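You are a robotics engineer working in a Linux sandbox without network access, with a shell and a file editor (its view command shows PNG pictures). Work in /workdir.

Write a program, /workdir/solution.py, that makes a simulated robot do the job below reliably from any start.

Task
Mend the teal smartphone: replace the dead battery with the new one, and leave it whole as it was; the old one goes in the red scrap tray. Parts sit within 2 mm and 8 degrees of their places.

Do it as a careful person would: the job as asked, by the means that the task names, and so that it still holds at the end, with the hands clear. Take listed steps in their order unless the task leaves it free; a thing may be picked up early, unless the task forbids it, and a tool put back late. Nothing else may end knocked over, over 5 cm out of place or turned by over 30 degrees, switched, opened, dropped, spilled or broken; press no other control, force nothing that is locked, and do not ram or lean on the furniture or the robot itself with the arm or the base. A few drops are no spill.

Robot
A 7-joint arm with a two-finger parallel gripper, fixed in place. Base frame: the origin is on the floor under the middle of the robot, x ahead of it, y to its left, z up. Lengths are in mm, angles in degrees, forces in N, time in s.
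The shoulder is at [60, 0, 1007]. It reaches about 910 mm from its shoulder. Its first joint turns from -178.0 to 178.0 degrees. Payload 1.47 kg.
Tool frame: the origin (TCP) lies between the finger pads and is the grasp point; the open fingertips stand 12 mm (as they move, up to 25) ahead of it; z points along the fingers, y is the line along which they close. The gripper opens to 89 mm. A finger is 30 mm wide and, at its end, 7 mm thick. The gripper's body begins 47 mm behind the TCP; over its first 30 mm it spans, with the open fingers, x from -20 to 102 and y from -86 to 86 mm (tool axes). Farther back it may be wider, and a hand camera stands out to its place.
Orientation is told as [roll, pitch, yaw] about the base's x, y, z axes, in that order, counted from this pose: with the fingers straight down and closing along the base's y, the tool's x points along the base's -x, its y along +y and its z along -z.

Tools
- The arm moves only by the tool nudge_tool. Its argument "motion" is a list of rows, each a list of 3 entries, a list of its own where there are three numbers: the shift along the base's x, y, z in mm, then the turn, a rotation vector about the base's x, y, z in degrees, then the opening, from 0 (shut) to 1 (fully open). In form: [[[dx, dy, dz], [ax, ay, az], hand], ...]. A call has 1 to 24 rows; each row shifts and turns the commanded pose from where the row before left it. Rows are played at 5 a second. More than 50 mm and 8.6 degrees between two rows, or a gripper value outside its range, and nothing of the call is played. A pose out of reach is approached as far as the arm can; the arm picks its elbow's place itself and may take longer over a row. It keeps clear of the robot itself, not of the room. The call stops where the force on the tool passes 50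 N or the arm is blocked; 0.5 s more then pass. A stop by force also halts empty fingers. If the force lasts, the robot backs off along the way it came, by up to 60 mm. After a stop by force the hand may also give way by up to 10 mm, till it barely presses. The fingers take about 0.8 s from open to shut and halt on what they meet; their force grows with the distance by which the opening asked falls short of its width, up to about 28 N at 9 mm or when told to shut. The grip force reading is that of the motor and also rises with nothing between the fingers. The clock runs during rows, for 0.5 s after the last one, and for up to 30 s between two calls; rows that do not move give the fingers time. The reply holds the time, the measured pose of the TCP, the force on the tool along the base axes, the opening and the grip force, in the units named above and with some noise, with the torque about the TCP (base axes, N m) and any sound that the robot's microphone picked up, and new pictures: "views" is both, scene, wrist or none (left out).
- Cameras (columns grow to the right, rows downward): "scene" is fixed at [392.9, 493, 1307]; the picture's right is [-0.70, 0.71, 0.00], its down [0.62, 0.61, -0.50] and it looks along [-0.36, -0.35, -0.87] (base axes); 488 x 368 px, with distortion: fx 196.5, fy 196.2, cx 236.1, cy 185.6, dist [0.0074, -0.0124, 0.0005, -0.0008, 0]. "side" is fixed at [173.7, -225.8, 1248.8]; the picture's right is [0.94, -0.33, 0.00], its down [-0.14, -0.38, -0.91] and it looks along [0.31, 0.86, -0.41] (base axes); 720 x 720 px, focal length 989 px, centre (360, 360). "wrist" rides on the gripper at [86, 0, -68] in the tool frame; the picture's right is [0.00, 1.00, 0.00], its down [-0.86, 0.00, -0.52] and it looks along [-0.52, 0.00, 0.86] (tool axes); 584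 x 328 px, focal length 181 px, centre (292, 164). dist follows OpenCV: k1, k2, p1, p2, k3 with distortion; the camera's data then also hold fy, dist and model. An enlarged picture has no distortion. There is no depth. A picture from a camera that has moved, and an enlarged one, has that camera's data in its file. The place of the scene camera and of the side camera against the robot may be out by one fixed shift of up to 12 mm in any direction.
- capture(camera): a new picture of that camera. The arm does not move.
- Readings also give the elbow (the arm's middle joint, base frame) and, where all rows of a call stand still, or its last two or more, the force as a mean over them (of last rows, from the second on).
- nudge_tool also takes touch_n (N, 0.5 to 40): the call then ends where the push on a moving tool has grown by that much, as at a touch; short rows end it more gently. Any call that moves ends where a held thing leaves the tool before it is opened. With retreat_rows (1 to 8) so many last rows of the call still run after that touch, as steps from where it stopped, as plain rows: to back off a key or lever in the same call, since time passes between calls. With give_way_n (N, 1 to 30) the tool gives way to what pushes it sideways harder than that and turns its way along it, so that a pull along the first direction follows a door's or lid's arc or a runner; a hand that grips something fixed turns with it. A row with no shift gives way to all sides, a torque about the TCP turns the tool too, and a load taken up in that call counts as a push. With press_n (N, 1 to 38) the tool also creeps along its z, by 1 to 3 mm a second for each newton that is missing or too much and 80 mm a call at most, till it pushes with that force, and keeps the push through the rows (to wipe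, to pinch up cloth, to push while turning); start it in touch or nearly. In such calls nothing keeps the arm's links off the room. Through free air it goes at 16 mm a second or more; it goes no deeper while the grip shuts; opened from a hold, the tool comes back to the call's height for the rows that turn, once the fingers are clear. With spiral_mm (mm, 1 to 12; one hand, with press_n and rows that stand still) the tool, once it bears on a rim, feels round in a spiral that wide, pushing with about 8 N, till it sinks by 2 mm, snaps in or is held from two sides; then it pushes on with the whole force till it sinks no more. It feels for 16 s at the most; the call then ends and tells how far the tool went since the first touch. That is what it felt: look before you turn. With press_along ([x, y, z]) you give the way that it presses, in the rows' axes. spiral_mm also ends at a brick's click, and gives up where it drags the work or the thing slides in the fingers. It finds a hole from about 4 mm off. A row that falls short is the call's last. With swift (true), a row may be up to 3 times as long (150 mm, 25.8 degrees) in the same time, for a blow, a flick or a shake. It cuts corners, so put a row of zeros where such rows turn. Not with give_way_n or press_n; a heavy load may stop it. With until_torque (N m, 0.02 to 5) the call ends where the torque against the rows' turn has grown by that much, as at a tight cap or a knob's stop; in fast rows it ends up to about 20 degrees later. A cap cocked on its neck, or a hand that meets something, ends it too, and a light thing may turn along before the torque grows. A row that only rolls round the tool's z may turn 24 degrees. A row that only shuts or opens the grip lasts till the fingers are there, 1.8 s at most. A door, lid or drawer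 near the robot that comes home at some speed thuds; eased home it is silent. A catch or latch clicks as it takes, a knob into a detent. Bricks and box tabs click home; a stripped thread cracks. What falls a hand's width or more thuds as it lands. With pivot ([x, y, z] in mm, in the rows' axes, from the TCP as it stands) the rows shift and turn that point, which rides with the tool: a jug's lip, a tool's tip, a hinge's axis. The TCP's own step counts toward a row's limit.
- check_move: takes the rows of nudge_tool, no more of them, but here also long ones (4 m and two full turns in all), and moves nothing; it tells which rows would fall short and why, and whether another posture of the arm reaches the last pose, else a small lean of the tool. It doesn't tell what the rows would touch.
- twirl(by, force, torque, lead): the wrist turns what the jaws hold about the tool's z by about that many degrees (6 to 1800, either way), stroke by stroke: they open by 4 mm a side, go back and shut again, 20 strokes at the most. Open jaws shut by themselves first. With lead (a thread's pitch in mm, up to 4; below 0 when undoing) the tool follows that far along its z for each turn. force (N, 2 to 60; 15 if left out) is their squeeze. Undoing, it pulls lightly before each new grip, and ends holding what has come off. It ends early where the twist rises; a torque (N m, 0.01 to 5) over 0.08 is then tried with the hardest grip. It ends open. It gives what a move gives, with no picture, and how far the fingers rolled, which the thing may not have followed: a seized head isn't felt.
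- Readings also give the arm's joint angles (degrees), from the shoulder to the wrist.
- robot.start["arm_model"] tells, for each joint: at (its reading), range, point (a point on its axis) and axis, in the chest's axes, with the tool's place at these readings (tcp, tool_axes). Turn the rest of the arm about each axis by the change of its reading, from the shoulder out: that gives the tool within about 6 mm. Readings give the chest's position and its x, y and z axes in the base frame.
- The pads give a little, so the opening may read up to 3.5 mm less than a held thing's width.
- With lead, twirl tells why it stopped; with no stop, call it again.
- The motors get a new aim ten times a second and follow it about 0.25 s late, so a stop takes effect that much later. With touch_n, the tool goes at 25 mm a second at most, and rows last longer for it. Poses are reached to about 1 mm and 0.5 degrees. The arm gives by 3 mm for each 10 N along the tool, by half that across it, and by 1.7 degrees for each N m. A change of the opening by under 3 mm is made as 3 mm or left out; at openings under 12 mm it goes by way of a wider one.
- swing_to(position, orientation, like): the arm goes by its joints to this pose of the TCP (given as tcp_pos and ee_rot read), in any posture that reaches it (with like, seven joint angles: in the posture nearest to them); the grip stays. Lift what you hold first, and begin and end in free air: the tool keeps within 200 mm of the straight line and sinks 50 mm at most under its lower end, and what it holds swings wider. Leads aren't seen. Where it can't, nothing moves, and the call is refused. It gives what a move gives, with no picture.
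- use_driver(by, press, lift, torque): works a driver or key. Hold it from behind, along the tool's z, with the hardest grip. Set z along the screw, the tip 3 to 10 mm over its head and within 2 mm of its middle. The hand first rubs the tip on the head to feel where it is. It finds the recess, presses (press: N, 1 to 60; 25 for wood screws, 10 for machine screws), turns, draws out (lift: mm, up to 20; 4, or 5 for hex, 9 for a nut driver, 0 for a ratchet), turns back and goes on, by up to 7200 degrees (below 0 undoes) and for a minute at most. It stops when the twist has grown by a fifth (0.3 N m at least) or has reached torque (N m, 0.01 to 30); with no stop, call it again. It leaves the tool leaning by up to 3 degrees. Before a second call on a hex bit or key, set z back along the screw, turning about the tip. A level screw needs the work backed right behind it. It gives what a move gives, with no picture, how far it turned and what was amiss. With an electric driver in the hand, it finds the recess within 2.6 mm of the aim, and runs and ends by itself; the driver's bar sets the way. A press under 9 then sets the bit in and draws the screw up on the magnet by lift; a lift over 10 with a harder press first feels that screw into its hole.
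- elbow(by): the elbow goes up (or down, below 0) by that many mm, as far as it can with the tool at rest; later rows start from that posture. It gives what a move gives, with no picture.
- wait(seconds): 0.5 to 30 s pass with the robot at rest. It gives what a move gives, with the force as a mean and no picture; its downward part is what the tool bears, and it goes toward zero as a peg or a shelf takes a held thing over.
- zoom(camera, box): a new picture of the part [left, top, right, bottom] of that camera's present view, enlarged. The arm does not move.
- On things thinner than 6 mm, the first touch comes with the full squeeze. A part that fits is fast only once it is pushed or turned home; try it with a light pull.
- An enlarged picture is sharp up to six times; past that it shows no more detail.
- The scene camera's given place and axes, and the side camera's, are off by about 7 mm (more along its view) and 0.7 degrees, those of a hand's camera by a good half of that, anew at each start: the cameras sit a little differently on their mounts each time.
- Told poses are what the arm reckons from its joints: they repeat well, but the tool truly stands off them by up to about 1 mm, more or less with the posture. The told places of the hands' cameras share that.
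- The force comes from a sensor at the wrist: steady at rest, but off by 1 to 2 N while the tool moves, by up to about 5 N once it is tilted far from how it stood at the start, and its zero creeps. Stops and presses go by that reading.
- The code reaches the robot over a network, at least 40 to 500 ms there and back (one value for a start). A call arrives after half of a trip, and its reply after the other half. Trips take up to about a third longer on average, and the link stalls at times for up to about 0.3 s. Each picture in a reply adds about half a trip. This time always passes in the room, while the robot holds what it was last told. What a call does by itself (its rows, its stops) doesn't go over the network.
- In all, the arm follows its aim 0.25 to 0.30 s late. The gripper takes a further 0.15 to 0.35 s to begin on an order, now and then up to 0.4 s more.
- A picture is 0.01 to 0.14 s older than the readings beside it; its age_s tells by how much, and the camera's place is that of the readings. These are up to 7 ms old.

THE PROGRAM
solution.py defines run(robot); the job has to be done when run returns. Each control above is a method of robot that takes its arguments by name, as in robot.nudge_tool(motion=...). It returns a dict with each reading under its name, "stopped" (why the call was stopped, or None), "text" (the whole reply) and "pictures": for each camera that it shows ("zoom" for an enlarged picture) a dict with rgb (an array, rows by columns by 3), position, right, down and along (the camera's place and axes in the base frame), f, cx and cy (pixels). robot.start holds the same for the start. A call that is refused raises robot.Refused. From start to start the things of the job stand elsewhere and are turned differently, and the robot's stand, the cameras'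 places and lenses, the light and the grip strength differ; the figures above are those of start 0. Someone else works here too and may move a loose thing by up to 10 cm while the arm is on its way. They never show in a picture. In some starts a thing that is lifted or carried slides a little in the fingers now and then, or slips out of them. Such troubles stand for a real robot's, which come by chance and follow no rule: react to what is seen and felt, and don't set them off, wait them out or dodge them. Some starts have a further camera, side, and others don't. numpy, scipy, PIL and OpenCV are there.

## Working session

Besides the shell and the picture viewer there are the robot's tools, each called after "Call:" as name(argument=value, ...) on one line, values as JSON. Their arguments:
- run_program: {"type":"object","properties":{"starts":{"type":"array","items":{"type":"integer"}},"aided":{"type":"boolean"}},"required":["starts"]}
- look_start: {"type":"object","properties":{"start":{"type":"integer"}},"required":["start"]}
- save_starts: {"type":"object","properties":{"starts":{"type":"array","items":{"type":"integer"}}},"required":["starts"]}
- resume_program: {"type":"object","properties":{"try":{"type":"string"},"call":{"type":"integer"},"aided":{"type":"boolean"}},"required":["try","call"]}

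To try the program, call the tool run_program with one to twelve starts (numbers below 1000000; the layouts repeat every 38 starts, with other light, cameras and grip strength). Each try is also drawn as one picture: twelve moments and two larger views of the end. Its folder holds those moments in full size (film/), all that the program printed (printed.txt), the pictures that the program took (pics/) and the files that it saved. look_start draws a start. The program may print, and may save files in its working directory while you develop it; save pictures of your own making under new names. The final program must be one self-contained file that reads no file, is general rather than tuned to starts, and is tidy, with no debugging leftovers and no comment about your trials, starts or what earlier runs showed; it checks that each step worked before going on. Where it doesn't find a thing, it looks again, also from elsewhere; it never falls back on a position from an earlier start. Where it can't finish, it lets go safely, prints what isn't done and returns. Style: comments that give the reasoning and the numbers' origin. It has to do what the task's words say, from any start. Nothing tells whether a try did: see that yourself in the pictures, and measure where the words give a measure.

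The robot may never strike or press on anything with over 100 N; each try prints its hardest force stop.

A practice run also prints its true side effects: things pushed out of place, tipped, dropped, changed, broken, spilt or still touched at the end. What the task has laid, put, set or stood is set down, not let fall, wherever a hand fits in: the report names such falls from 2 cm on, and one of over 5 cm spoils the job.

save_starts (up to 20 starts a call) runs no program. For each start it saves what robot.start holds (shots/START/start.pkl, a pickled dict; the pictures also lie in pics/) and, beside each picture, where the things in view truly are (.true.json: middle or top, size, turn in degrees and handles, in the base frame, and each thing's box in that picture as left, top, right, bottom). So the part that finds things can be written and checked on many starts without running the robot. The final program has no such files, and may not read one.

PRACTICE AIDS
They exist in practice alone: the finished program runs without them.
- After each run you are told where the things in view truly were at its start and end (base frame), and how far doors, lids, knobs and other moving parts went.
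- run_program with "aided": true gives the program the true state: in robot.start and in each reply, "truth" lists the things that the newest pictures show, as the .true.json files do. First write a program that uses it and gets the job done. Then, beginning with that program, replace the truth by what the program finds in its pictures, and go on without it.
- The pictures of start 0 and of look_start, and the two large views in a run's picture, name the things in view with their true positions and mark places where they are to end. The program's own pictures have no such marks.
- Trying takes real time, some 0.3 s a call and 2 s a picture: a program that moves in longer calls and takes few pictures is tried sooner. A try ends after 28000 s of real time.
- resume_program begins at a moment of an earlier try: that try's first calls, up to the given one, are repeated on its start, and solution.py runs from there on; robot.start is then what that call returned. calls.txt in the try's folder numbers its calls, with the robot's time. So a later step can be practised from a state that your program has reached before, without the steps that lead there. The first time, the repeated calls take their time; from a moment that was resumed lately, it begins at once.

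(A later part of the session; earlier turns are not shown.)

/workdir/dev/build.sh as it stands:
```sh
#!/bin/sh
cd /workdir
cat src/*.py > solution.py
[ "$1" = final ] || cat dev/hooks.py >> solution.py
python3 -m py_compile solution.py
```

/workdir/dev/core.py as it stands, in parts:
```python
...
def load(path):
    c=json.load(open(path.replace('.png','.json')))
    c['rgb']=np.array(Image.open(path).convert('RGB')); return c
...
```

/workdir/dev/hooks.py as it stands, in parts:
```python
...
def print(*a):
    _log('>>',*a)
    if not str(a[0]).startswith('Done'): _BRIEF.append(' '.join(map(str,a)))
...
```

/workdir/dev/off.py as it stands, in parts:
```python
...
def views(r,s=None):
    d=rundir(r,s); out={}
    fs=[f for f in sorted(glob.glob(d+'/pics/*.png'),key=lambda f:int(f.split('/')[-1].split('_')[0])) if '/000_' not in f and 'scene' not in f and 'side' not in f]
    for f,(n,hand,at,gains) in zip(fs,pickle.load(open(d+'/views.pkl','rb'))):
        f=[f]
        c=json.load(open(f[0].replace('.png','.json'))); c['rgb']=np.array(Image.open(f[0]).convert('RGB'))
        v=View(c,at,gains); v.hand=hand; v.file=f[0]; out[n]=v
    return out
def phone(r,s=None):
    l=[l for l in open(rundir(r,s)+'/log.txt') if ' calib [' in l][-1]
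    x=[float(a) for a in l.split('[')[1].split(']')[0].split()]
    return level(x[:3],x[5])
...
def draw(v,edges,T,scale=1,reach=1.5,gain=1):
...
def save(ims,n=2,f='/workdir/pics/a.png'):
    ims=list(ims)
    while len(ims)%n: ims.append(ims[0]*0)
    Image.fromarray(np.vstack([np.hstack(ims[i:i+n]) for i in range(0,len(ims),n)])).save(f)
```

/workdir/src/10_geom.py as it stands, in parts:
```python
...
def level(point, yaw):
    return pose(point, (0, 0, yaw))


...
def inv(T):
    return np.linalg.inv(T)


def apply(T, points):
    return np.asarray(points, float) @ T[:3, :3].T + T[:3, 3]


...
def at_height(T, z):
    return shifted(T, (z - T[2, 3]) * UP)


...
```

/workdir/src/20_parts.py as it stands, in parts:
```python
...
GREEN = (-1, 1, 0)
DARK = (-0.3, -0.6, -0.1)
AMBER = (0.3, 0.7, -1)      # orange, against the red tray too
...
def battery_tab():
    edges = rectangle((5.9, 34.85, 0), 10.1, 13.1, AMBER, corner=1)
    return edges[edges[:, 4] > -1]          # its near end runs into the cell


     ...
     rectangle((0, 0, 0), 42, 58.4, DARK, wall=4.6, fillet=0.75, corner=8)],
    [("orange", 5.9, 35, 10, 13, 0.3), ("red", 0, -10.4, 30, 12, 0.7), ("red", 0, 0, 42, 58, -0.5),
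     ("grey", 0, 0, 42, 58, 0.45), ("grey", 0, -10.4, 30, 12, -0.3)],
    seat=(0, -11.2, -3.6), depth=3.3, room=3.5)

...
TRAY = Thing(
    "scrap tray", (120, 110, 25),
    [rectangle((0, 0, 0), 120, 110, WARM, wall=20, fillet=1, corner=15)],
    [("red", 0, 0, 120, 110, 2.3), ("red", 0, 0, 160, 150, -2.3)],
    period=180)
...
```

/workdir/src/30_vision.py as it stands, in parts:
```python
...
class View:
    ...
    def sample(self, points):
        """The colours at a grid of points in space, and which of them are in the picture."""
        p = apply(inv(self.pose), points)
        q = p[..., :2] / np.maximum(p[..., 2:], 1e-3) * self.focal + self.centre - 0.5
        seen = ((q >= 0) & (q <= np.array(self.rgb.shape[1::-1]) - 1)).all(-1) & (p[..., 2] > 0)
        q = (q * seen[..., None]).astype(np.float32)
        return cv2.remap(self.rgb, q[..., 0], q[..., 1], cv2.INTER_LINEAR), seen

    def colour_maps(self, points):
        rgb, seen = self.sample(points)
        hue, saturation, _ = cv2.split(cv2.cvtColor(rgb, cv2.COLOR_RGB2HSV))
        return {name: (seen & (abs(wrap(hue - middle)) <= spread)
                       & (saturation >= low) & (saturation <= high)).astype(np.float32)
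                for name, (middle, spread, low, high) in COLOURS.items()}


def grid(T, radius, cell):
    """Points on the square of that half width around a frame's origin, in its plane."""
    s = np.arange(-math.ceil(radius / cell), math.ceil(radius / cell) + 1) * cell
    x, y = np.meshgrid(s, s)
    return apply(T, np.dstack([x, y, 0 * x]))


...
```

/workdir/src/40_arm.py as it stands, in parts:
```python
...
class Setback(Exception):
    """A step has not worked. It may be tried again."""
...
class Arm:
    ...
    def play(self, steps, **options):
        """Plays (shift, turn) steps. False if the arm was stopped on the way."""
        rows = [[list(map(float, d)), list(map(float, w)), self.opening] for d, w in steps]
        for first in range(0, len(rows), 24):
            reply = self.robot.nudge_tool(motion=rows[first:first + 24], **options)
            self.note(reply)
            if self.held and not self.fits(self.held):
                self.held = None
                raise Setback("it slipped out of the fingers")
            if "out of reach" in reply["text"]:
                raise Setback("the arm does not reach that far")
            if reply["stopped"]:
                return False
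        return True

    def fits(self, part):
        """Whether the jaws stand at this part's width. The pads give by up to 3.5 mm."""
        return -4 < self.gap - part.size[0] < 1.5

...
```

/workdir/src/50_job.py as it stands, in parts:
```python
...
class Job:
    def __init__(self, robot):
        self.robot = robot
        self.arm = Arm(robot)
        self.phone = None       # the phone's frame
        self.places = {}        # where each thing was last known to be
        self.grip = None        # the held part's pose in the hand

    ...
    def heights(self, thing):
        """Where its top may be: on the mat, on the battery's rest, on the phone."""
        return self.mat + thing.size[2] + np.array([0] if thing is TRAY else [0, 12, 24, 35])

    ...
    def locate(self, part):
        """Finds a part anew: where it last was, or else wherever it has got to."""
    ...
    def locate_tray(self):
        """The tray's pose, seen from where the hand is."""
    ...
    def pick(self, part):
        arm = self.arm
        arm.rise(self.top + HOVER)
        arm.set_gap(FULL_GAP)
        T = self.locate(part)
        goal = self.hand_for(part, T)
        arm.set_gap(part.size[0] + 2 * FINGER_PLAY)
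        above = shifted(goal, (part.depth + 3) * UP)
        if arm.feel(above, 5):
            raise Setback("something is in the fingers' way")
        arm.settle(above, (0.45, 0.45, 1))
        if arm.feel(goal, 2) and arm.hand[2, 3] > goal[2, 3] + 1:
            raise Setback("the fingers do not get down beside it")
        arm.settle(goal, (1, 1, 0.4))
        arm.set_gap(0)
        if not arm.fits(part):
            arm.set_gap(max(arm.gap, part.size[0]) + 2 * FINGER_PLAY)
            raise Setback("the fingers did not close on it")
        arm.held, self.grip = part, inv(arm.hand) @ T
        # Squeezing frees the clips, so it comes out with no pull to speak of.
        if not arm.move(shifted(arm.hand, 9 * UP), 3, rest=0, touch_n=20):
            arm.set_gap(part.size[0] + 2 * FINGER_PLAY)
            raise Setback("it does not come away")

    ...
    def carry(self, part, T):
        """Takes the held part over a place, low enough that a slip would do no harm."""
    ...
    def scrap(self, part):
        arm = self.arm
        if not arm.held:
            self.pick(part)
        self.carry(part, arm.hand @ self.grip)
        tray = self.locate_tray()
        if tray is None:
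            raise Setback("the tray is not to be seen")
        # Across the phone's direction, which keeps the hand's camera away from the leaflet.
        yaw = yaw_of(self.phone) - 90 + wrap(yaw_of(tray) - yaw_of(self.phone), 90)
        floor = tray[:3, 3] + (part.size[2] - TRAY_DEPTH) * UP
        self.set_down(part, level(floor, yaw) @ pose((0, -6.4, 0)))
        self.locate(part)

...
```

View /workdir/pics/a.png

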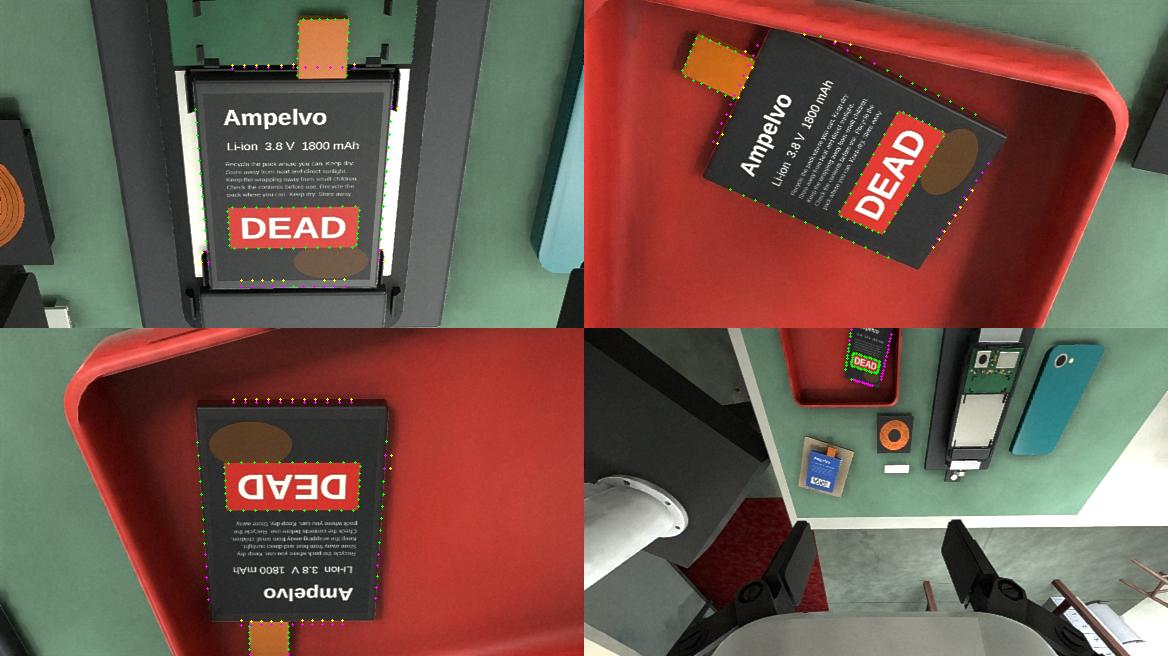

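```bash
cd /workdir && ls runs/012_start0 runs/011_start0 | head -30; grep -h -i -E 'battery' runs/01[012]_start0/printed.txt | cut -c1-260 | head -20; python3 - <<'EOF'
import json,glob
f=sorted(glob.glob('/workdir/runs/012_start0/pics/*.true.json'))
print(len(f))
for x in f[::8]:
    t=json.load(open(x)); t=t.get('things',t) if isinstance(t,dict) else t
    print(x[-24:],[(a['name'],a.get('middle'),a.get('size')) for a in t if 'battery' in a['name'] and 'rest' not in a['name'] or 'coil' in a['name'] or 'brack' in a['name']])
EOF
```

```text
runs/011_start0:
calls.txt
film
film.png
pics
printed.txt
solution.py

runs/012_start0:
calls.txt
film
film.png
pics
printed.txt
solution.py
battery top 776.8 [0.2, 0.1, 0.7] None
   {'name': 'new battery', 'centre': [428.0, 576.0, 773.0], 'size': [42.0, 71.0, 5.0], 'yaw': 45.0, 'tilt': 0, 'foot_top_z': [771.0, 776.0]}
   {'name': 'dead battery', 'centre': [267.0, 516.0, 746.0], 'size': [42.0, 71.0, 5.0], 'yaw': 45.0, 'tilt': 0, 'foot_top_z': [744.0, 749.0]}
   {'name': 'battery rest', 'centre': [348.0, 414.0, 746.0], 'size': [70.0, 84.0, 12.0], 'yaw': 56.0, 'tilt': 0, 'foot_top_z': [740.0, 752.0]}
0
```

```bash
cd /workdir && python3 - <<'EOF'
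def sub(f,a,b,n=1):
    s=open(f).read(); assert s.count(a)==n,(f,a,s.count(a)); open(f,'w').write(s.replace(a,b))
p='src/20_parts.py'
sub(p,"(5.9, 34.85, 0), 10.1, 13.1","(5.95, 35.6, 0), 10, 13.2")
sub(p,"58.4","58",4)
sub(p,"-10.4","-9.55",3)
sub(p,'5.9, 35, 10','6, 35.6, 10',2)
sub(p,"seat=(0, -11.2, -3.6)","seat=(0, -12.6, -3.6)")
sub(p,"DARK = (-0.3, -0.6, -0.1)","DARK = (-0.6, -0.4, 0)")
j='src/50_job.py'
sub(j,"np.array([0] if thing is TRAY else [0, 12, 24, 35])","np.array([0] if thing is TRAY else [0, 12, 24, 35])")
EOF
dev/build.sh; grep -o '"smartphone cover.\{0,120\}' shots/0/pics/*scene.true.json | head -2; python3 -c "
import json,glob
t=json.load(open(glob.glob('/workdir/shots/0/pics/*scene.true.json')[0])); print([x for x in (t.get('things',t) if isinstance(t,dict) else t) if 'cover' in x['name']])"
```

```text
"smartphone cover", "centre": [424.0, 580.0, 775.0], "size": [59.0, 124.0, 8.0], "yaw": 45.0, "tilt": 0, "foot_top_z": [771.0, 779.0], "b
[{'name': 'smartphone cover', 'centre': [424.0, 580.0, 775.0], 'size': [59.0, 124.0, 8.0], 'yaw': 45.0, 'tilt': 0, 'foot_top_z': [771.0, 779.0], 'box': [225, 321, 284, 357]}]
```

Call:
run_program(starts=[0])

```text
start 0: the program ran to its end; ended at 444 s after 312 calls; force stops 0; side effects: none; picture: runs/023_start0/film.png
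truly, at the start (base frame, mm): new battery middle [343.0, 417.0, 754.0], turned 56.0 degrees; smartphone cover middle [424.0, 580.0, 775.0], turned 45.0 degrees; red scrap tray top [272.0, 513.0, 744.0], turned 45.0 degrees; battery rest middle [348.0, 414.0, 746.0], turned 56.0 degrees; scrap tray middle [272.0, 513.0, 752.0], turned 45.0 degrees
truly, at the end (base frame, mm): new battery middle [428.0, 576.0, 773.0], turned 45.0 degrees; smartphone cover middle [424.0, 580.0, 775.0], turned 45.0 degrees; dead battery middle [273.0, 522.0, 746.0], turned -45.0 degrees; red scrap tray top [272.0, 513.0, 744.0], turned 45.0 degrees; scrap tray middle [272.0, 513.0, 752.0], turned 45.0 degrees; battery rest middle [348.0, 414.0, 746.0], turned 56.0 degrees; smartphone leaflet middle [247.0, 794.0, 873.0], turned 46.0 degrees; polishing cloth middle [652.0, 831.0, 758.0], its own corners [[708.0, 819.0, 741.0], [695.0, 898.0, 751.0], [525.0, 826.0, 741.0], [667.0, 770.0, 741.0]], 24% lying open
 cpu 11
```

```bash
cd /workdir && cat $(ls -d runs/* | tail -1)/log.txt | grep -v ' st \[' | cut -c1-160 | sed -n '38,200p'
```

```text
   170 #123   settle [-0.08  0.34 -0.61  0.17  0.11  0.  ] F [0.8 0.1 0.3]
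   171 #124   settle [ 0.07 -0.36  0.39  0.17  0.11  0.  ] F [ 0.1 -0.2  0.2]
   175 #126 picked dead battery [ 0.15  0.23 -0.49 -0.17 -0.41 -0.1 ] 41.9
   177 #130 tray [-148.72   65.05  -13.96    0.01   -0.05   89.71] [0.23, 0.47]
   182 #132 grip dead battery [ 0.16 -1.01 -0.48 -0.05 -0.38 -0.1 ] [0.84] 41.9
   191 #137 released dead battery [-155.     65.47  -31.      0.14   -0.1   -90.63]
   193 #140 sight dead battery [-153.98   65.31  -30.38    0.15   -0.11  -90.57] [0.93, 0.93]
   193 #140 >> Done: put the dead battery in the scrap tray
   206 #147 sight new battery [-171.04  -64.24  -23.01    0.02   -0.08   11.44] (0.05, 0.96, 16, 0.96)
   211 #149   settle [-0.23 -0.3   0.1   0.09 -0.01  0.23] F [0.2 0.4 0. ]
   212 #150   settle [-0.34 -0.49 -0.2   0.09 -0.01  0.13] F [ 0.4 -0.2  0.3]
   216 #152 picked new battery [ 0.34  0.46 -0.1  -0.09  0.01 -0.13] 41.9
   220 #155 board [ 0.15  0.11 -0.12 -0.01 -0.01  0.07] [0.96]
   220 #156 grip new battery [ 0.23  0.32 -0.07 -0.08  0.03 -0.06] (0.69, 0.69, 16, 0.24) 41.9
   224 #158   settle [-0.17  0.    0.03  0.03 -0.17 -0.07] F [0.6 0.  0. ]
   228 #161     push [ -0.05 -12.69  -3.19   0.1 ] F [-0.22 -0.02 -0.04]
   229 #162     push [  0.09 -12.69  -3.69   0.  ] F [-0.15  0.15  0.87]
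   231 #163     push [  0.09 -12.69  -3.69   0.  ] F [-0.3   0.08  2.42]
   232 #164     push [  0.09 -12.69  -3.69   0.  ] F [-0.69  0.03  4.09]
   233 #165     push [  0.2  -12.69  -3.69   0.  ] F [-1.32 -0.14  5.35]
   235 #166     push [  0.34 -12.69  -3.69   0.  ] F [-2.65 -0.43  6.87]
   236 #167     push [ -0.01 -12.69  -3.59   0.  ] F [0.69 0.08 3.92]
   238 #168     push [ -0.05 -12.69  -3.69   0.  ] F [-0.04  0.04  2.84]
   239 #169     push [ -0.33 -12.69  -3.59   0.  ] F [0.04 0.15 1.51]
   242 #171 released new battery [ -0.33 -12.69  -3.59   0.02  -0.07   0.  ]
   244 #174 sight new battery [ -0.17 -12.28  -3.59  -0.04  -0.03   0.14] [0.92, 0.92]
   244 #175 board [ 0.01  0.28 -0.11 -0.01 -0.01  0.11] [0.97]
   255 #181 touch 0.51 F [ 0.17 -0.31  0.91]
   255 #181 >> Done: fit the new battery
   260 #185 sight connector bracket [-151.72 -148.02  -34.54    0.05   -0.01   -0.07] [1.0, 1.0]
   267 #188   settle [ 0.24  0.25  0.93 -0.05  0.08 -0.05] F [0.1 0.5 0. ]
   268 #189   settle [-0.18 -0.3  -0.02 -0.05  0.08 -0.05] F [ 0.1  0.5 -0.1]
   272 #191 picked connector bracket [ 0.22  0.41  0.07  0.05 -0.09  0.01] 36.0
   276 #194 board [-0.04  0.24 -0.17 -0.01  0.    0.01] [0.79]
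   276 #195 grip connector bracket [ 0.38  0.66  0.06  0.06 -0.09 -0.01] [0.74] 36.0
   281 #199   settle [ 0.23 -0.09 -0.03  0.18 -0.01 -0.17] F [ 0.1  0.3 -0.3]
   286 #202     push [-0.16 27.06 -0.15  0.41] F [-0.04  0.08  2.56]
   287 #203     push [-0.01 27.06 -0.15  0.41] F [-0.63  0.02  4.12]
   288 #204     push [ 0.45 27.06 -0.15  0.36] F [-1.99 -0.42  6.79]
   290 #205     push [ 0.49 26.97 -0.25  0.41] F [-1.87 -0.51  8.9 ]
   291 #206     push [ 0.67 26.97 -0.24  0.36] F [-3.41 -0.93 11.64]
   293 #207     push [ 0.67 26.9  -0.34  0.36] F [-3.3  -0.97 13.59]
   294 #208 heard snap
   294 #208     push [ 0.17 26.9  -1.14  0.36] F [-5.5  -1.79 15.85]
   295 #209     push [ 0.14 26.83 -1.14  0.31] F [-0.51 -0.27  9.52]
   297 #210     push [ 0.14 26.83 -1.14  0.31] F [2.08 0.44 5.21]
   298 #211     push [ 0.14 26.83 -1.14  0.31] F [2.97 0.71 3.69]
   300 #212     push [ 0.14 26.83 -1.14  0.31] F [3.83 0.95 2.19]
   303 #214 released connector bracket [ 0.14 26.83 -1.14  0.17 -0.7   0.31]
   305 #217 sight connector bracket [ 0.   26.52 -1.82  0.01 -0.    0.32] [0.95, 0.95]
   305 #218 board [ 0.11  0.06 -0.13 -0.01 -0.01 -0.02] [0.99]
   316 #224 touch -0.06 F [0.14 0.21 0.38]
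   316 #224 >> Done: refit the connector bracket
   322 #228 sight coil plate [  10.55 -141.11  -33.12    0.35   -0.     -0.01] [0.84, 0.84]
   328 #231   settle [ 0.17  0.2   0.07  0.15 -0.2  -0.12] F [0.3 0.2 0. ]
   330 #232   settle [-0.32 -0.44 -0.33 -0.15  0.2   0.08] F [-0.2  0.3  0.2]
   334 #234 picked coil plate [ 0.25  0.17 -0.07  0.05 -0.21 -0.18] 47.9
   337 #237 board [-0.02  0.01 -0.14 -0.01 -0.01  0.09] [0.95]
   337 #238 grip coil plate [ 0.12 -0.14 -0.11  0.15 -0.22 -0.08] [0.81] 47.9
   340 #240   settle [-0.2  -0.15  0.87 -0.04 -0.02  0.  ] F [0.1 0.3 0.3]
   345 #243     push [  0.23 -12.73  -1.67   0.09] F [-0.06 -0.12  0.82]
   346 #244     push [  0.23 -12.73  -1.67   0.09] F [-0.36 -0.25  2.14]
   348 #245     push [  0.51 -12.69  -1.77   0.09] F [-0.72 -0.4   3.62]
   349 #246     push [  0.33 -12.62  -1.87   0.09] F [ 0.54 -0.28  4.48]
   350 #247     push [  0.97 -12.52  -1.97   0.09] F [-1.28 -0.4   5.98]
   352 #248     push [  1.14 -12.52  -1.97   0.09] F [-0.85 -0.54  7.04]
   353 #249     push [  0.97 -12.66  -1.97   0.09] F [0.65 0.65 4.45]
   355 #250     push [  0.54 -12.69  -1.87   0.09] F [ 0.76 -0.09  3.43]
   356 #251     push [ -0.05 -12.59  -1.87   0.09] F [ 0.22 -0.23  2.73]
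   357 #252     push [ -0.12 -12.55  -1.67   0.09] F [ 0.25 -0.17  1.19]
   360 #254 released coil plate [ -0.12 -12.55  -1.67  -0.05  -0.02   0.09]
   363 #257 sight coil plate [  0.14 -12.28  -1.9    0.04   0.    -0.1 ] (0.63, 0.63, 8, 0.2)
   363 #258 board [ 0.25  0.14 -0.13 -0.01 -0.01  0.1 ] [0.97]
   375 #265 touch 0.02 F [-0.07  0.18  0.84]
   375 #265 >> Done: refit the coil plate
   380 #269 sight cover [ -81.9  -103.5   -31.1     0.06   -0.11   -0.08] [0.94, 0.94]
   389 #274   settle [-0.02  0.29  0.82  0.04 -0.29  0.05] F [0.2 0.2 0.1]
   391 #275   settle [ 0.19  0.5  -0.08  0.04  0.21  0.05] F [0.4 0.3 0.1]
   394 #277 picked cover [ 0.29 -0.51  0.18 -0.04 -0.21 -0.05] 58.7
   398 #280 board [ 0.02  0.08 -0.09 -0.01 -0.01  0.1 ] [0.94]
   400 #282 grip cover [ 0.18 -0.65  0.1   0.03 -0.27  0.1 ] [0.96] 58.7
   401 #283   settle [-0.03  0.14  0.51  0.14 -0.16 -0.03] F [0.  0.1 0. ]
   406 #286     push [ 0.24 -0.2   1.23  0.46] F [-0.64  0.08  3.15]
   408 #287     push [ 0.3  -0.27  1.23  0.36] F [-1.7  -0.09  4.98]
   409 #288     push [ 0.33 -0.27  1.13  0.26] F [-3.39 -0.44  7.65]
   410 #289     push [ 0.4  -0.37  1.13  0.16] F [-5.11 -0.78 10.41]
   412 #290     push [ 0.38 -0.24  0.93  0.16] F [-4.19 -0.66 12.27]
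   413 #291     push [ 0.29 -0.19  0.82  0.16] F [-5.08 -1.34 14.45]
   415 #292     push [ 0.29 -0.19  0.72  0.16] F [-6.8  -1.73 17.17]
   416 #293     push [ 0.27 -0.12  0.72  0.16] F [-6.06 -1.75 19.08]
   417 #294 heard snap
   417 #294     push [-0.2  -0.45  0.02  0.26] F [-4.85 -1.86 20.19]
   419 #295     push [-0.2  -0.45  0.02  0.26] F [ 1.01 -0.47 12.41]
   420 #296     push [-0.27 -0.38  0.02  0.26] F [4.49 0.92 7.81]
   422 #297     push [-0.22 -0.45  0.02  0.26] F [3.55 0.02 4.94]
   423 #298     push [-0.22 -0.45  0.02  0.26] F [4.3  0.17 3.46]
   424 #299     push [-0.22 -0.45  0.02  0.26] F [ 1.92 -0.14  3.21]
   426 #300     push [-0.22 -0.45  0.02  0.26] F [3.05 0.06 1.95]
   429 #302 released cover [-0.22 -0.45  0.02  0.13 -0.27  0.26]
   431 #305 sight cover [-0.14 -0.04  0.02  0.06 -0.03  0.11] [0.92, 0.92]
   442 #311 touch 0.2 F [0.2  0.26 0.95]
   442 #311 >> Done: refit the cover
```

View /workdir/runs/023_start0/film.png

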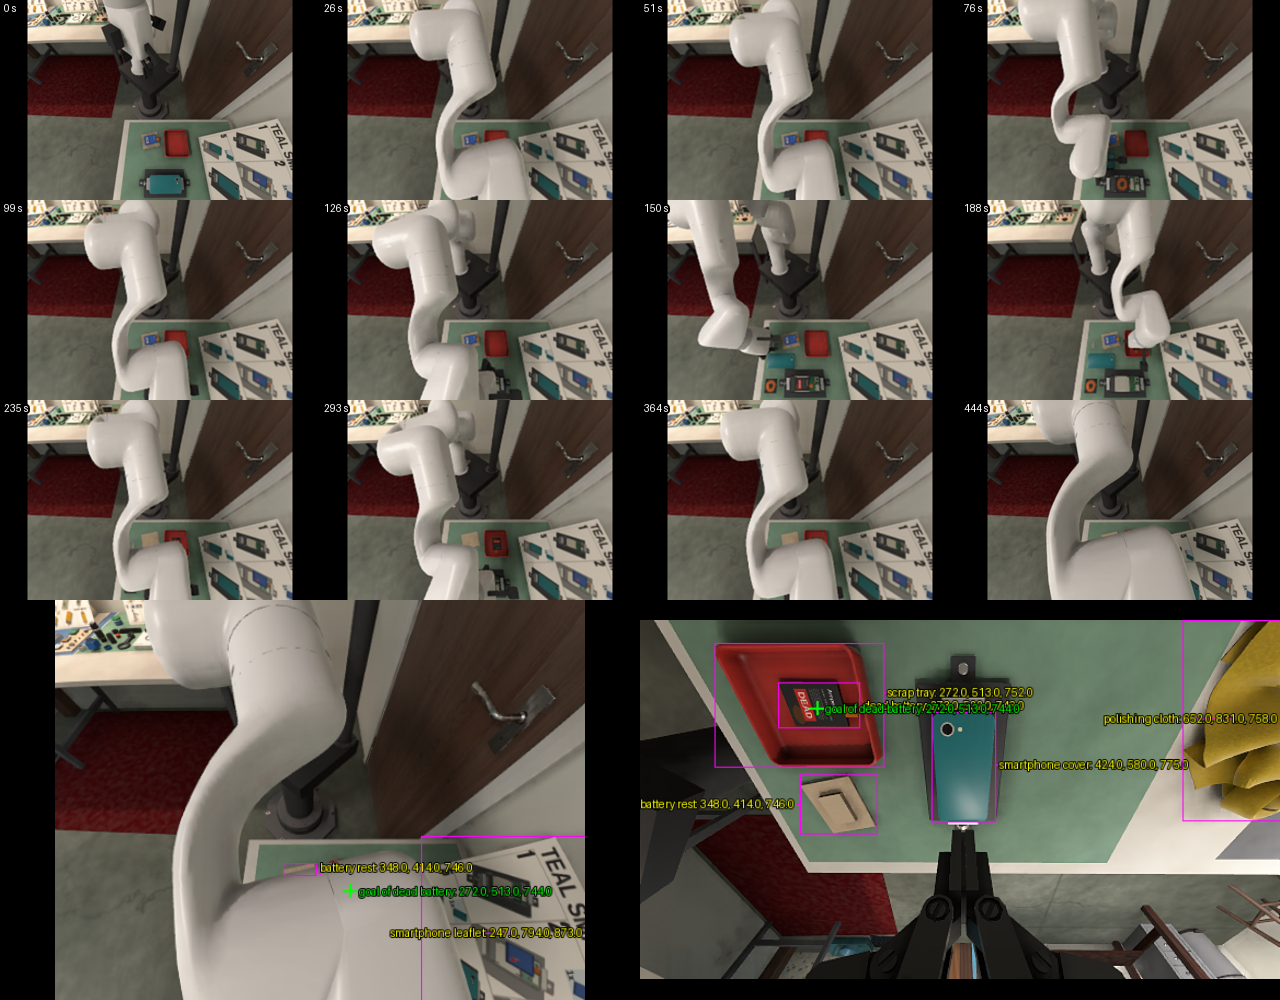

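```bash
cd /workdir && python3 - <<'EOF'
def sub(f,a,b,n=1):
    s=open(f).read(); assert s.count(a)==n,(f,a,s.count(a)); open(f,'w').write(s.replace(a,b))
j='src/50_job.py'
sub(j,"""        if not arm.held:
            self.pick(part)
        self.carry(part, arm.hand @ self.grip)
        tray = self.locate_tray()
""","""        if not arm.held:
            if self.tray is not None and self.in_tray(part):
                return
            self.pick(part)
        self.carry(part, arm.hand @ self.grip)
        tray = self.tray = self.locate_tray()
""")
sub(j,"""        self.locate(part)

    def see_board""","""        if not self.in_tray(part):
            raise Setback("it is not in the tray")

    def in_tray(self, part):
        corners = apply(inv(self.tray) @ self.locate(part), part.corners())
        return (abs(corners[:, :2]) < np.divide(TRAY.size[:2], 2)).all() and corners[:, 2].max() < -5

    def see_board""")
sub(j,"        self.grip = None ","        self.tray = None\n        self.grip = None ")
sub('src/40_arm.py','if self.held and not self.fits(self.held):','if self.held and (not self.fits(self.held) or "left the tool" in reply["text"]):')
EOF
dev/build.sh; cat > dev/lg.sh <<'EOF'
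#!/bin/sh
# lg.sh run start [from to]
d=$(ls -d /workdir/runs/$(printf %03d $1)_start$2)
grep -v -E ' st \[|settle|ba max' $d/log.txt | awk -v a=${3:-0} -v b=${4:-99999} '$1>=a && $1<=b' | cut -c1-170
EOF
chmod +x dev/lg.sh
```

```text
(no output)
```

Call:
run_program(starts=[1,2,3,4,5,6])

```text
start 1: the program ran to its end; ended at 442 s after 366 calls; force stops 0; side effects: none; picture: runs/024_start1/film.png
truly, at the start (base frame, mm): new battery middle [348.0, 428.0, 754.0], turned 60.0 degrees; smartphone cover middle [353.0, 580.0, 775.0], turned 45.0 degrees; red scrap tray top [228.0, 550.0, 744.0], turned -42.0 degrees; door lever middle [-271.0, 538.0, 1021.0], turned to -0.0 degrees (shut 0.0, open 40.0); scrap tray middle [228.0, 550.0, 752.0], turned -42.0 degrees
truly, at the end (base frame, mm): new battery middle [357.0, 576.0, 773.0], turned 45.0 degrees; smartphone cover middle [353.0, 580.0, 775.0], turned 45.0 degrees; dead battery middle [247.0, 534.0, 746.0], turned -43.0 degrees; red scrap tray top [230.0, 547.0, 744.0], turned -42.0 degrees; scrap tray middle [230.0, 547.0, 752.0], turned -42.0 degrees; battery rest middle [354.0, 425.0, 746.0], turned 60.0 degrees; smartphone leaflet middle [228.0, 833.0, 873.0], turned 49.0 degrees; polishing cloth middle [582.0, 831.0, 758.0], its own corners [[637.0, 819.0, 741.0], [625.0, 898.0, 751.0], [454.0, 826.0, 741.0], [596.0, 770.0, 741.0]], 24% lying open
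truly, parts that move: door lever turns from 0 (shut) to 40 (open) degrees: -0 at the start, -0 to -0 on the way, -0 at the end
Setback (take out the coil plate): it slipped out of the fingers cpu 13

start 2: the program ran to its end; ended at 426 s after 351 calls; force stops 0; side effects: none; picture: runs/024_start2/film.png
truly, at the start (base frame, mm): new battery middle [277.0, 384.0, 754.0], turned 78.0 degrees; smartphone cover middle [318.0, 545.0, 775.0], turned 45.0 degrees; red scrap tray top [166.0, 477.0, 744.0], turned 45.0 degrees; door lever middle [-307.0, 502.0, 1021.0], turned to -0.0 degrees (shut 0.0, open 40.0); scrap tray middle [166.0, 477.0, 752.0], turned 45.0 degrees; door middle [-511.0, 298.0, 999.0], turned to 0.0 degrees (shut 0.0, open 100.0)
truly, at the end (base frame, mm): new battery middle [322.0, 541.0, 773.0], turned 45.0 degrees; smartphone cover middle [318.0, 545.0, 775.0], turned 45.0 degrees; dead battery middle [167.0, 486.0, 746.0], turned -45.0 degrees; red scrap tray top [166.0, 477.0, 744.0], turned 45.0 degrees; scrap tray middle [166.0, 477.0, 752.0], turned 45.0 degrees; battery rest middle [284.0, 383.0, 746.0], turned 78.0 degrees; smartphone leaflet middle [175.0, 771.0, 873.0], turned 41.0 degrees; polishing cloth middle [546.0, 795.0, 758.0], its own corners [[602.0, 783.0, 741.0], [589.0, 862.0, 751.0], [419.0, 791.0, 741.0], [561.0, 734.0, 741.0]], 24% lying open
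truly, parts that move: door lever turns from 0 (shut) to 40 (open) degrees: -0 at the start, -0 to -0 on the way, -0 at the end; door turns from 0 (shut) to 100 (open) degrees: 0 at the start, 0 to 0 on the way, 0 at the end
 cpu 11

start 3: the program ran to its end; ended at 168 s after 144 calls; force stops 0; side effects: swap dead is still touched; picture: runs/024_start3/film.png
truly, at the start (base frame, mm): new battery middle [334.0, 414.0, 754.0], turned 34.0 degrees; smartphone cover middle [424.0, 580.0, 775.0], turned 45.0 degrees; red scrap tray top [272.0, 513.0, 744.0], turned 45.0 degrees; battery rest middle [337.0, 408.0, 746.0], turned 34.0 degrees
truly, at the end (base frame, mm): new battery middle [334.0, 414.0, 754.0], turned 34.0 degrees; coil plate middle [528.0, 480.0, 743.0], turned 45.0 degrees; connector bracket middle [380.0, 498.0, 742.0], turned 45.0 degrees; smartphone cover middle [438.0, 436.0, 744.0], turned 45.0 degrees; dead battery middle [428.0, 575.0, 887.0], turned 45.0 degrees; red scrap tray top [272.0, 513.0, 744.0], turned 45.0 degrees; scrap tray middle [272.0, 513.0, 752.0], turned 45.0 degrees; battery rest middle [337.0, 408.0, 746.0], turned 34.0 degrees; smartphone leaflet middle [286.0, 830.0, 873.0], turned 43.0 degrees; polishing cloth middle [652.0, 831.0, 758.0], its own corners [[708.0, 819.0, 741.0], [695.0, 898.0, 751.0], [525.0, 826.0, 741.0], [667.0, 770.0, 741.0]], 24% lying open
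Setback (put the dead battery in the scrap tray): the tray is not to be seen | Setback (put the dead battery in the scrap tray): the tray is not to be seen | Setback (put the dead battery in the scrap tray): the tray is not to be seen | Not done: put the dead battery in the scrap tray; fit the new battery; refit the connector bracket; refit the coil plate; refit the cover cpu 8

start 4: the program ran to its end; ended at 42 s after 36 calls; force stops 0; side effects: none; picture: runs/024_start4/film.png
truly, at the start (base frame, mm): new battery middle [370.0, 330.0, 754.0], turned 76.0 degrees; smartphone cover middle [424.0, 509.0, 775.0], turned 45.0 degrees; red scrap tray top [272.0, 442.0, 744.0], turned 45.0 degrees; scrap tray middle [272.0, 442.0, 752.0], turned 45.0 degrees; smartphone leaflet middle [239.0, 681.0, 873.0], turned 40.0 degrees; battery rest middle [376.0, 328.0, 746.0], turned 76.0 degrees; door lever middle [-200.0, 467.0, 1021.0], turned to -0.0 degrees (shut 0.0, open 40.0)
truly, at the end (base frame, mm): new battery middle [370.0, 330.0, 754.0], turned 76.0 degrees; smartphone cover middle [424.0, 509.0, 775.0], turned 45.0 degrees; red scrap tray top [272.0, 442.0, 744.0], turned 45.0 degrees; battery rest middle [376.0, 328.0, 746.0], turned 76.0 degrees; scrap tray middle [272.0, 442.0, 752.0], turned 45.0 degrees; smartphone leaflet middle [239.0, 681.0, 873.0], turned 40.0 degrees
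truly, parts that move: door lever turns from 0 (shut) to 40 (open) degrees: -0 at the start, -0 to -0 on the way, -0 at the end
Setback (take off the cover): there is no free place on the mat | Setback (take off the cover): there is no free place on the mat | Setback (take off the cover): there is no free place on the mat | Not done: take off the cover; take out the coil plate; take out the connector bracket; put the dead battery in the scrap tray; fit the new battery; refit the connector bracket; refit the coil plate; refit the cover cpu 5

start 5: the program ran to its end; ended at 159 s after 135 calls; force stops 0; side effects: swap dead is still touched; picture: runs/024_start5/film.png
truly, at the start (base frame, mm): new battery middle [317.0, 319.0, 754.0], turned 59.0 degrees; smartphone cover middle [353.0, 509.0, 775.0], turned 45.0 degrees; red scrap tray top [201.0, 442.0, 744.0], turned 45.0 degrees; scrap tray middle [201.0, 442.0, 752.0], turned 45.0 degrees; battery rest middle [323.0, 316.0, 746.0], turned 59.0 degrees; smartphone leaflet middle [198.0, 722.0, 873.0], turned 49.0 degrees
truly, at the end (base frame, mm): new battery middle [317.0, 319.0, 754.0], turned 59.0 degrees; coil plate middle [309.0, 418.0, 743.0], turned 45.0 degrees; connector bracket middle [396.0, 393.0, 742.0], turned 45.0 degrees; smartphone cover middle [425.0, 582.0, 744.0], turned 45.0 degrees; dead battery middle [358.0, 506.0, 887.0], turned 45.0 degrees; red scrap tray top [201.0, 442.0, 744.0], turned 45.0 degrees; scrap tray middle [201.0, 442.0, 752.0], turned 45.0 degrees; battery rest middle [323.0, 316.0, 746.0], turned 59.0 degrees; smartphone leaflet middle [198.0, 722.0, 873.0], turned 49.0 degrees; polishing cloth middle [582.0, 760.0, 758.0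], its own corners [[637.0, 748.0, 741.0], [625.0, 827.0, 751.0], [454.0, 755.0, 741.0], [596.0, 699.0, 741.0]], 24% lying open
Setback (put the dead battery in the scrap tray): the tray is not to be seen | Setback (put the dead battery in the scrap tray): the tray is not to be seen | Setback (put the dead battery in the scrap tray): the tray is not to be seen | Not done: put the dead battery in the scrap tray; fit the new battery; refit the connector bracket; refit the coil plate; refit the cover cpu 7

start 6: the program ran to its end; ended at 401 s after 324 calls; force stops 0; side effects: none; picture: runs/024_start6/film.png
truly, at the start (base frame, mm): new battery middle [277.0, 387.0, 754.0], turned 62.0 degrees; smartphone cover middle [283.0, 580.0, 775.0], turned 45.0 degrees; red scrap tray top [131.0, 513.0, 744.0], turned 45.0 degrees; scrap tray middle [131.0, 513.0, 752.0], turned 45.0 degrees; door lever middle [-342.0, 538.0, 1021.0], turned to -0.0 degrees (shut 0.0, open 40.0); smartphone leaflet middle [81.0, 741.0, 873.0], turned 44.0 degrees; battery rest middle [283.0, 384.0, 746.0], turned 62.0 degrees
truly, at the end (base frame, mm): new battery middle [287.0, 576.0, 773.0], turned 45.0 degrees; smartphone cover middle [283.0, 580.0, 775.0], turned 45.0 degrees; dead battery middle [132.0, 522.0, 746.0], turned -45.0 degrees; red scrap tray top [131.0, 513.0, 744.0], turned 45.0 degrees; scrap tray middle [131.0, 513.0, 752.0], turned 45.0 degrees; battery rest middle [283.0, 384.0, 746.0], turned 62.0 degrees; smartphone leaflet middle [81.0, 741.0, 873.0], turned 44.0 degrees; polishing cloth middle [511.0, 831.0, 758.0], its own corners [[567.0, 819.0, 741.0], [554.0, 898.0, 751.0], [384.0, 826.0, 741.0], [526.0, 770.0, 741.0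]], 24% lying open
truly, parts that move: door lever turns from 0 (shut) to 40 (open) degrees: -0 at the start, -0 to -0 on the way, -0 at the end
 cpu 9
```

```bash
cd /workdir; dev/lg.sh 24 1 | grep -v push; echo; dev/lg.sh 24 3 150; echo; dev/lg.sh 24 4;  echo; dev/lg.sh 24 5 140
```

```text
     1 #3   spot [349.44 577.63 772.62   0.     0.    44.35] (0.84, 0.87, 12, 0.07)
    10 #7   gains [0.84 0.88 0.88]
    10 #7   >> Done: find the phone
    30 #22  touch 6.82 F [0.28 0.12 0.6 ]
    30 #22  calib [353.99 580.57 779.44   0.     0.    44.72] cam [-1.4   1.47 -1.17 -0.56  0.36  0.04] (0.99, 1.0, 45, 0.91)
    30 #22  >> Done: calibrate the hand camera
    35 #27  spot for cover [-208.  -24.  -31.    0.    0.   -0.]
    39 #30  sight cover [-0.4  -0.07  0.01 -0.08 -0.02 -0.01] [0.9, 0.9]
    53 #41  heard pop
    53 #41  picked cover [ 0.24 -0.43 -0.61 -0.08 -0.12 -0.09] 59.2
    57 #44  grip cover [ 0.53 -0.08 -0.63 -0.2  -0.26  0.03] [0.89] 59.2
    65 #49  released cover [-207.62  -24.29  -30.91    0.1    -0.06   -0.48]
    67 #52  sight cover [-207.48  -24.3   -31.03    0.     -0.09   -0.15] [0.9, 0.9]
    67 #52  >> Done: take off the cover
    70 #56  spot for coil plate [  60. -124.  -33.    0.    0.   -0.]
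    74 #59  sight coil plate [ -0.05 -11.99  -1.9    0.02   0.01  -0.16] (0.74, 0.74, 8, 0.61)
    90 #73  picked coil plate [-0.1   0.43 -0.24  0.22  0.11 -0.15] 48.0
    93 #75  STOP stopped in row 7: the held thing left the tool; the commanded pose is now the measured one
    93 #75  >> Setback (take out the coil plate): it slipped out of the fingers
    98 #80  spot for coil plate [  -8. -144.  -33.    0.    0.   -0.]
   102 #83  sight coil plate [  59.54 -123.5   -33.07    0.19    0.12   -0.65] [1.0, 1.0]
   115 #92  picked coil plate [-0.11 -0.03  0.09  0.08  0.02 -0.03] 48.0
   118 #95  grip coil plate [ 0.37  0.05  0.04  0.13 -0.11 -0.39] [0.86] 48.0
   126 #100 released coil plate [  -7.8  -144.21  -32.92   -0.27   -0.11   -0.01]
   129 #103 sight coil plate [  -7.86 -144.71  -33.05   -0.23   -0.11   -0.03] [0.98, 0.98]
   129 #103 >> Done: take out the coil plate
   132 #107 spot for connector bracket [-90.  -24.  -34.5   0.    0.   -0. ]
   136 #110 sight connector bracket [-0.47 26.59 -1.8   0.01 -0.   -0.13] [0.89, 0.89]
   148 #120 heard pop
   148 #120 picked connector bracket [ 0.53 -0.3   0.21 -0.19 -0.26  0.04] 36.0
   150 #123 grip connector bracket [ 0.37  0.12  0.2  -0.19 -0.26  0.03] (0.63, 0.66, 16, 0.0) 36.0
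   159 #128 released connector bracket [-90.37 -23.92 -34.91   0.01   0.09   0.12]
   161 #131 sight connector bracket [-90.1  -23.84 -34.52   0.02   0.09   0.05] [1.0, 1.0]
   161 #131 >> Done: take out the connector bracket
   165 #134 sight dead battery [ -0.19 -12.59  -3.58  -0.04  -0.01  -0.12] [0.75, 0.75]
   182 #149 picked dead battery [ 0.32 -0.05  0.23 -0.14 -0.11 -0.1 ] 42.0
   184 #153 tray [-108.49   44.03  -14.67   -0.07   -0.09   92.43] [0.22, 0.4]
   187 #155 grip dead battery [ 0.41  0.16  0.22 -0.08 -0.14 -0.04] [0.75] 42.0
   195 #160 released dead battery [-115.03   44.12  -30.3    -0.01   -0.04  -87.45]
   197 #163 sight dead battery [-114.64   39.2   -30.33   -0.01   -0.02  -87.38] (0.32, 0.76, 14, 0.08)
   197 #163 >> Done: put the dead battery in the scrap tray
   208 #170 sight new battery [-108.99 -110.59  -22.61   -0.1    -0.07   15.37] (0.14, 0.96, 16, 0.96)
   222 #182 picked new battery [ 0.06 -0.29  0.01  0.09  0.05  0.09] 42.0
   226 #185 board [-0.34  0.42 -0.22 -0.02 -0.01  0.03] [0.93]
   226 #186 grip new battery [ 0.53 -0.52  0.02  0.05 -0.04 -0.2 ] (0.68, 0.72, 16, 0.23) 42.0
   244 #200 released new battery [ -0.34 -12.5   -3.7   -0.05   0.06  -0.21]
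   246 #203 sight new battery [ -0.36 -12.35  -3.57  -0.09  -0.01  -0.2 ] [0.88, 0.9]
   246 #204 board [-0.31  0.36 -0.18 -0.01 -0.    0.07] [0.92]
   255 #210 touch 0.07 F [ 0.06 -0.19  0.99]
   255 #210 >> Done: fit the new battery
   260 #214 sight connector bracket [-90.05 -23.86 -34.54   0.02   0.09   0.12] [1.0, 1.0]
   279 #231 picked connector bracket [ 0.   -0.44 -0.34  0.02  0.   -0.11] 36.0
   282 #234 board [-0.6   0.49 -0.1  -0.01  0.    0.02] [0.77]
   282 #235 grip connector bracket [ 0.16 -0.28 -0.34  0.04 -0.01 -0.17] (0.66, 0.66, 16, 0.05) 36.0
   301 #251 heard snap
   306 #255 released connector bracket [-0.69 27.   -1.95  0.14 -0.7   0.21]
   308 #258 sight connector bracket [-0.44 26.51 -1.81  0.01 -0.    0.02] [0.92, 0.92]
   308 #259 board [-0.41  0.11 -0.01 -0.   -0.    0.03] [0.98]
   318 #265 touch -0.19 F [ 0.01 -0.27  0.98]
   318 #265 >> Done: refit the connector bracket
   323 #269 sight coil plate [  -7.7  -144.27  -33.12   -0.18   -0.11    0.07] [0.96, 0.96]
   338 #280 picked coil plate [-0.12 -0.11  0.04  0.12  0.19  0.18] 48.0
   341 #283 board [-0.39  0.53 -0.17 -0.01 -0.    0.09] [0.92]
   341 #284 grip coil plate [ 0.38 -0.63  0.03  0.14  0.12 -0.08] (0.67, 0.69, 16, 0.17) 48.0
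   362 #300 released coil plate [ -0.25 -12.24  -2.12  -0.16  -0.08   0.3 ]
   364 #303 sight coil plate [ -0.25 -12.12  -1.92   0.04  -0.    -0.27] (0.75, 0.75, 8, 0.6)
   364 #304 board [-0.16  0.49 -0.22 -0.02 -0.    0.06] [0.96]
   374 #310 touch -0.38 F [0.26 0.14 0.66]
   374 #310 >> Done: refit the coil plate
   379 #314 sight cover [-207.88  -24.22  -31.03   -0.16   -0.12    0.02] [0.9, 0.9]
   394 #325 picked cover [-0.02 -0.13 -0.15 -0.06 -0.02  0.03] 58.8
   398 #328 board [-0.13  0.59 -0.15 -0.01 -0.01  0.09] [0.91]
   399 #330 grip cover [ 0.43 -0.71 -2.46 -0.25 -0.32 -0.21] (0.57, 0.96, 16, 0.93) 58.8
   421 #349 heard snap
   430 #356 released cover [-0.3   0.06 -0.75  0.16 -0.42  0.07]
   432 #359 sight cover [-0.14  0.19  0.04 -0.12 -0.03  0.03] [0.9, 0.9]
   441 #365 touch -0.1 F [ 0.18 -0.3   0.54]
   441 #365 >> Done: refit the cover

   160 #130 picked dead battery [-0.26 -0.44  0.1   0.16 -0.5  -0.07] 42.0
   162 #135 tray None (0.23, 0.23, 4, 0.09)
   162 #135 >> Setback (put the dead battery in the scrap tray): the tray is not to be seen
   164 #139 tray None (0.23, 0.23, 4, 0.01)
   164 #139 >> Setback (put the dead battery in the scrap tray): the tray is not to be seen
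   165 #143 tray None (0.23, 0.23, 4, 0.01)
   165 #143 >> Setback (put the dead battery in the scrap tray): the tray is not to be seen
   165 #143 >> Not done: put the dead battery in the scrap tray; fit the new battery; refit the connector bracket; refit the coil plate; refit the cover

     1 #3   spot [423.01 511.54 779.88   0.     0.    44.59] (0.78, 0.78, 12, 0.07)
     8 #7   gains [0.9  0.93 0.9 ]
     8 #7   >> Done: find the phone
    31 #23  touch -0.64 F [ 0.15 -0.04  0.57]
    31 #23  calib [423.6  509.68 779.24   0.     0.    44.64] cam [ 0.99  1.5   1.13  0.3  -0.55  0.05] (0.98, 1.0, 45, 0.96)
    31 #23  >> Done: calibrate the hand camera
    35 #28  >> Setback (take off the cover): there is no free place on the mat
    39 #32  >> Setback (take off the cover): there is no free place on the mat
    42 #36  >> Setback (take off the cover): there is no free place on the mat
    42 #36  >> Not done: take off the cover; take out the coil plate; take out the connector bracket; put the dead battery in the scrap tray; fit the new battery; refit t

   151 #121 picked dead battery [ 0.02 -0.3  -0.27 -0.14 -0.1  -0.03] 42.0
   153 #126 tray None (0.22, 0.22, 4, 0.03)
   153 #126 >> Setback (put the dead battery in the scrap tray): the tray is not to be seen
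   155 #130 tray None (0.22, 0.22, 4, 0.04)
   155 #130 >> Setback (put the dead battery in the scrap tray): the tray is not to be seen
   157 #134 tray None (0.22, 0.22, 4, 0.01)
   157 #134 >> Setback (put the dead battery in the scrap tray): the tray is not to be seen
   157 #134 >> Not done: put the dead battery in the scrap tray; fit the new battery; refit the connector bracket; refit the coil plate; refit the cover
```

```bash
cd /workdir && cat > /tmp/u.py <<'EOF'
exec(open('/workdir/dev/off.py').read())
V=views(24,4); P=phone(24,4)
print(V.keys())
ims=[]
for n in (26,28):
    v=V[n]; ims.append(np.clip(v.rgb,0,255).astype(np.uint8))
for n in (26,28):
    v=V[n]
    pts=grid(at_height(P,P[2,3]-39),280,2); rgb,seen=v.sample(pts); m=v.colour_maps(pts)['mat']
    im=np.zeros((328,584,3),np.uint8); im[:281,:281]=np.clip(rgb,0,255)[::-1]; im[:281,290:571]=(m*255)[::-1,:,None]; ims.append(im)
V=views(24,1);P=phone(24,1); print(V.keys())
v=V[153]; ims.append(draw(v,TRAY.edges,P@level((-108.5,44,-14.6),92.4))[0])
ims.append(np.clip(V[152].rgb,0,255).astype(np.uint8))
save(ims)
EOF
python3 /tmp/u.py
```

```text
dict_keys([2, 3, 7, 9, 11, 13, 15, 17, 26, 28, 30, 32, 34, 36])
dict_keys([2, 3, 7, 9, 11, 13, 15, 17, 25, 27, 30, 44, 52, 54, 56, 59, 78, 80, 83, 95, 103, 105, 107, 110, 123, 131, 134, 152, 153, 155, 163, 166, 168, 170, 185, 186, 203, 204, 214, 234, 235, 258, 259, 269, 283, 284, 303, 304, 314, 328, 330, 359])
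```

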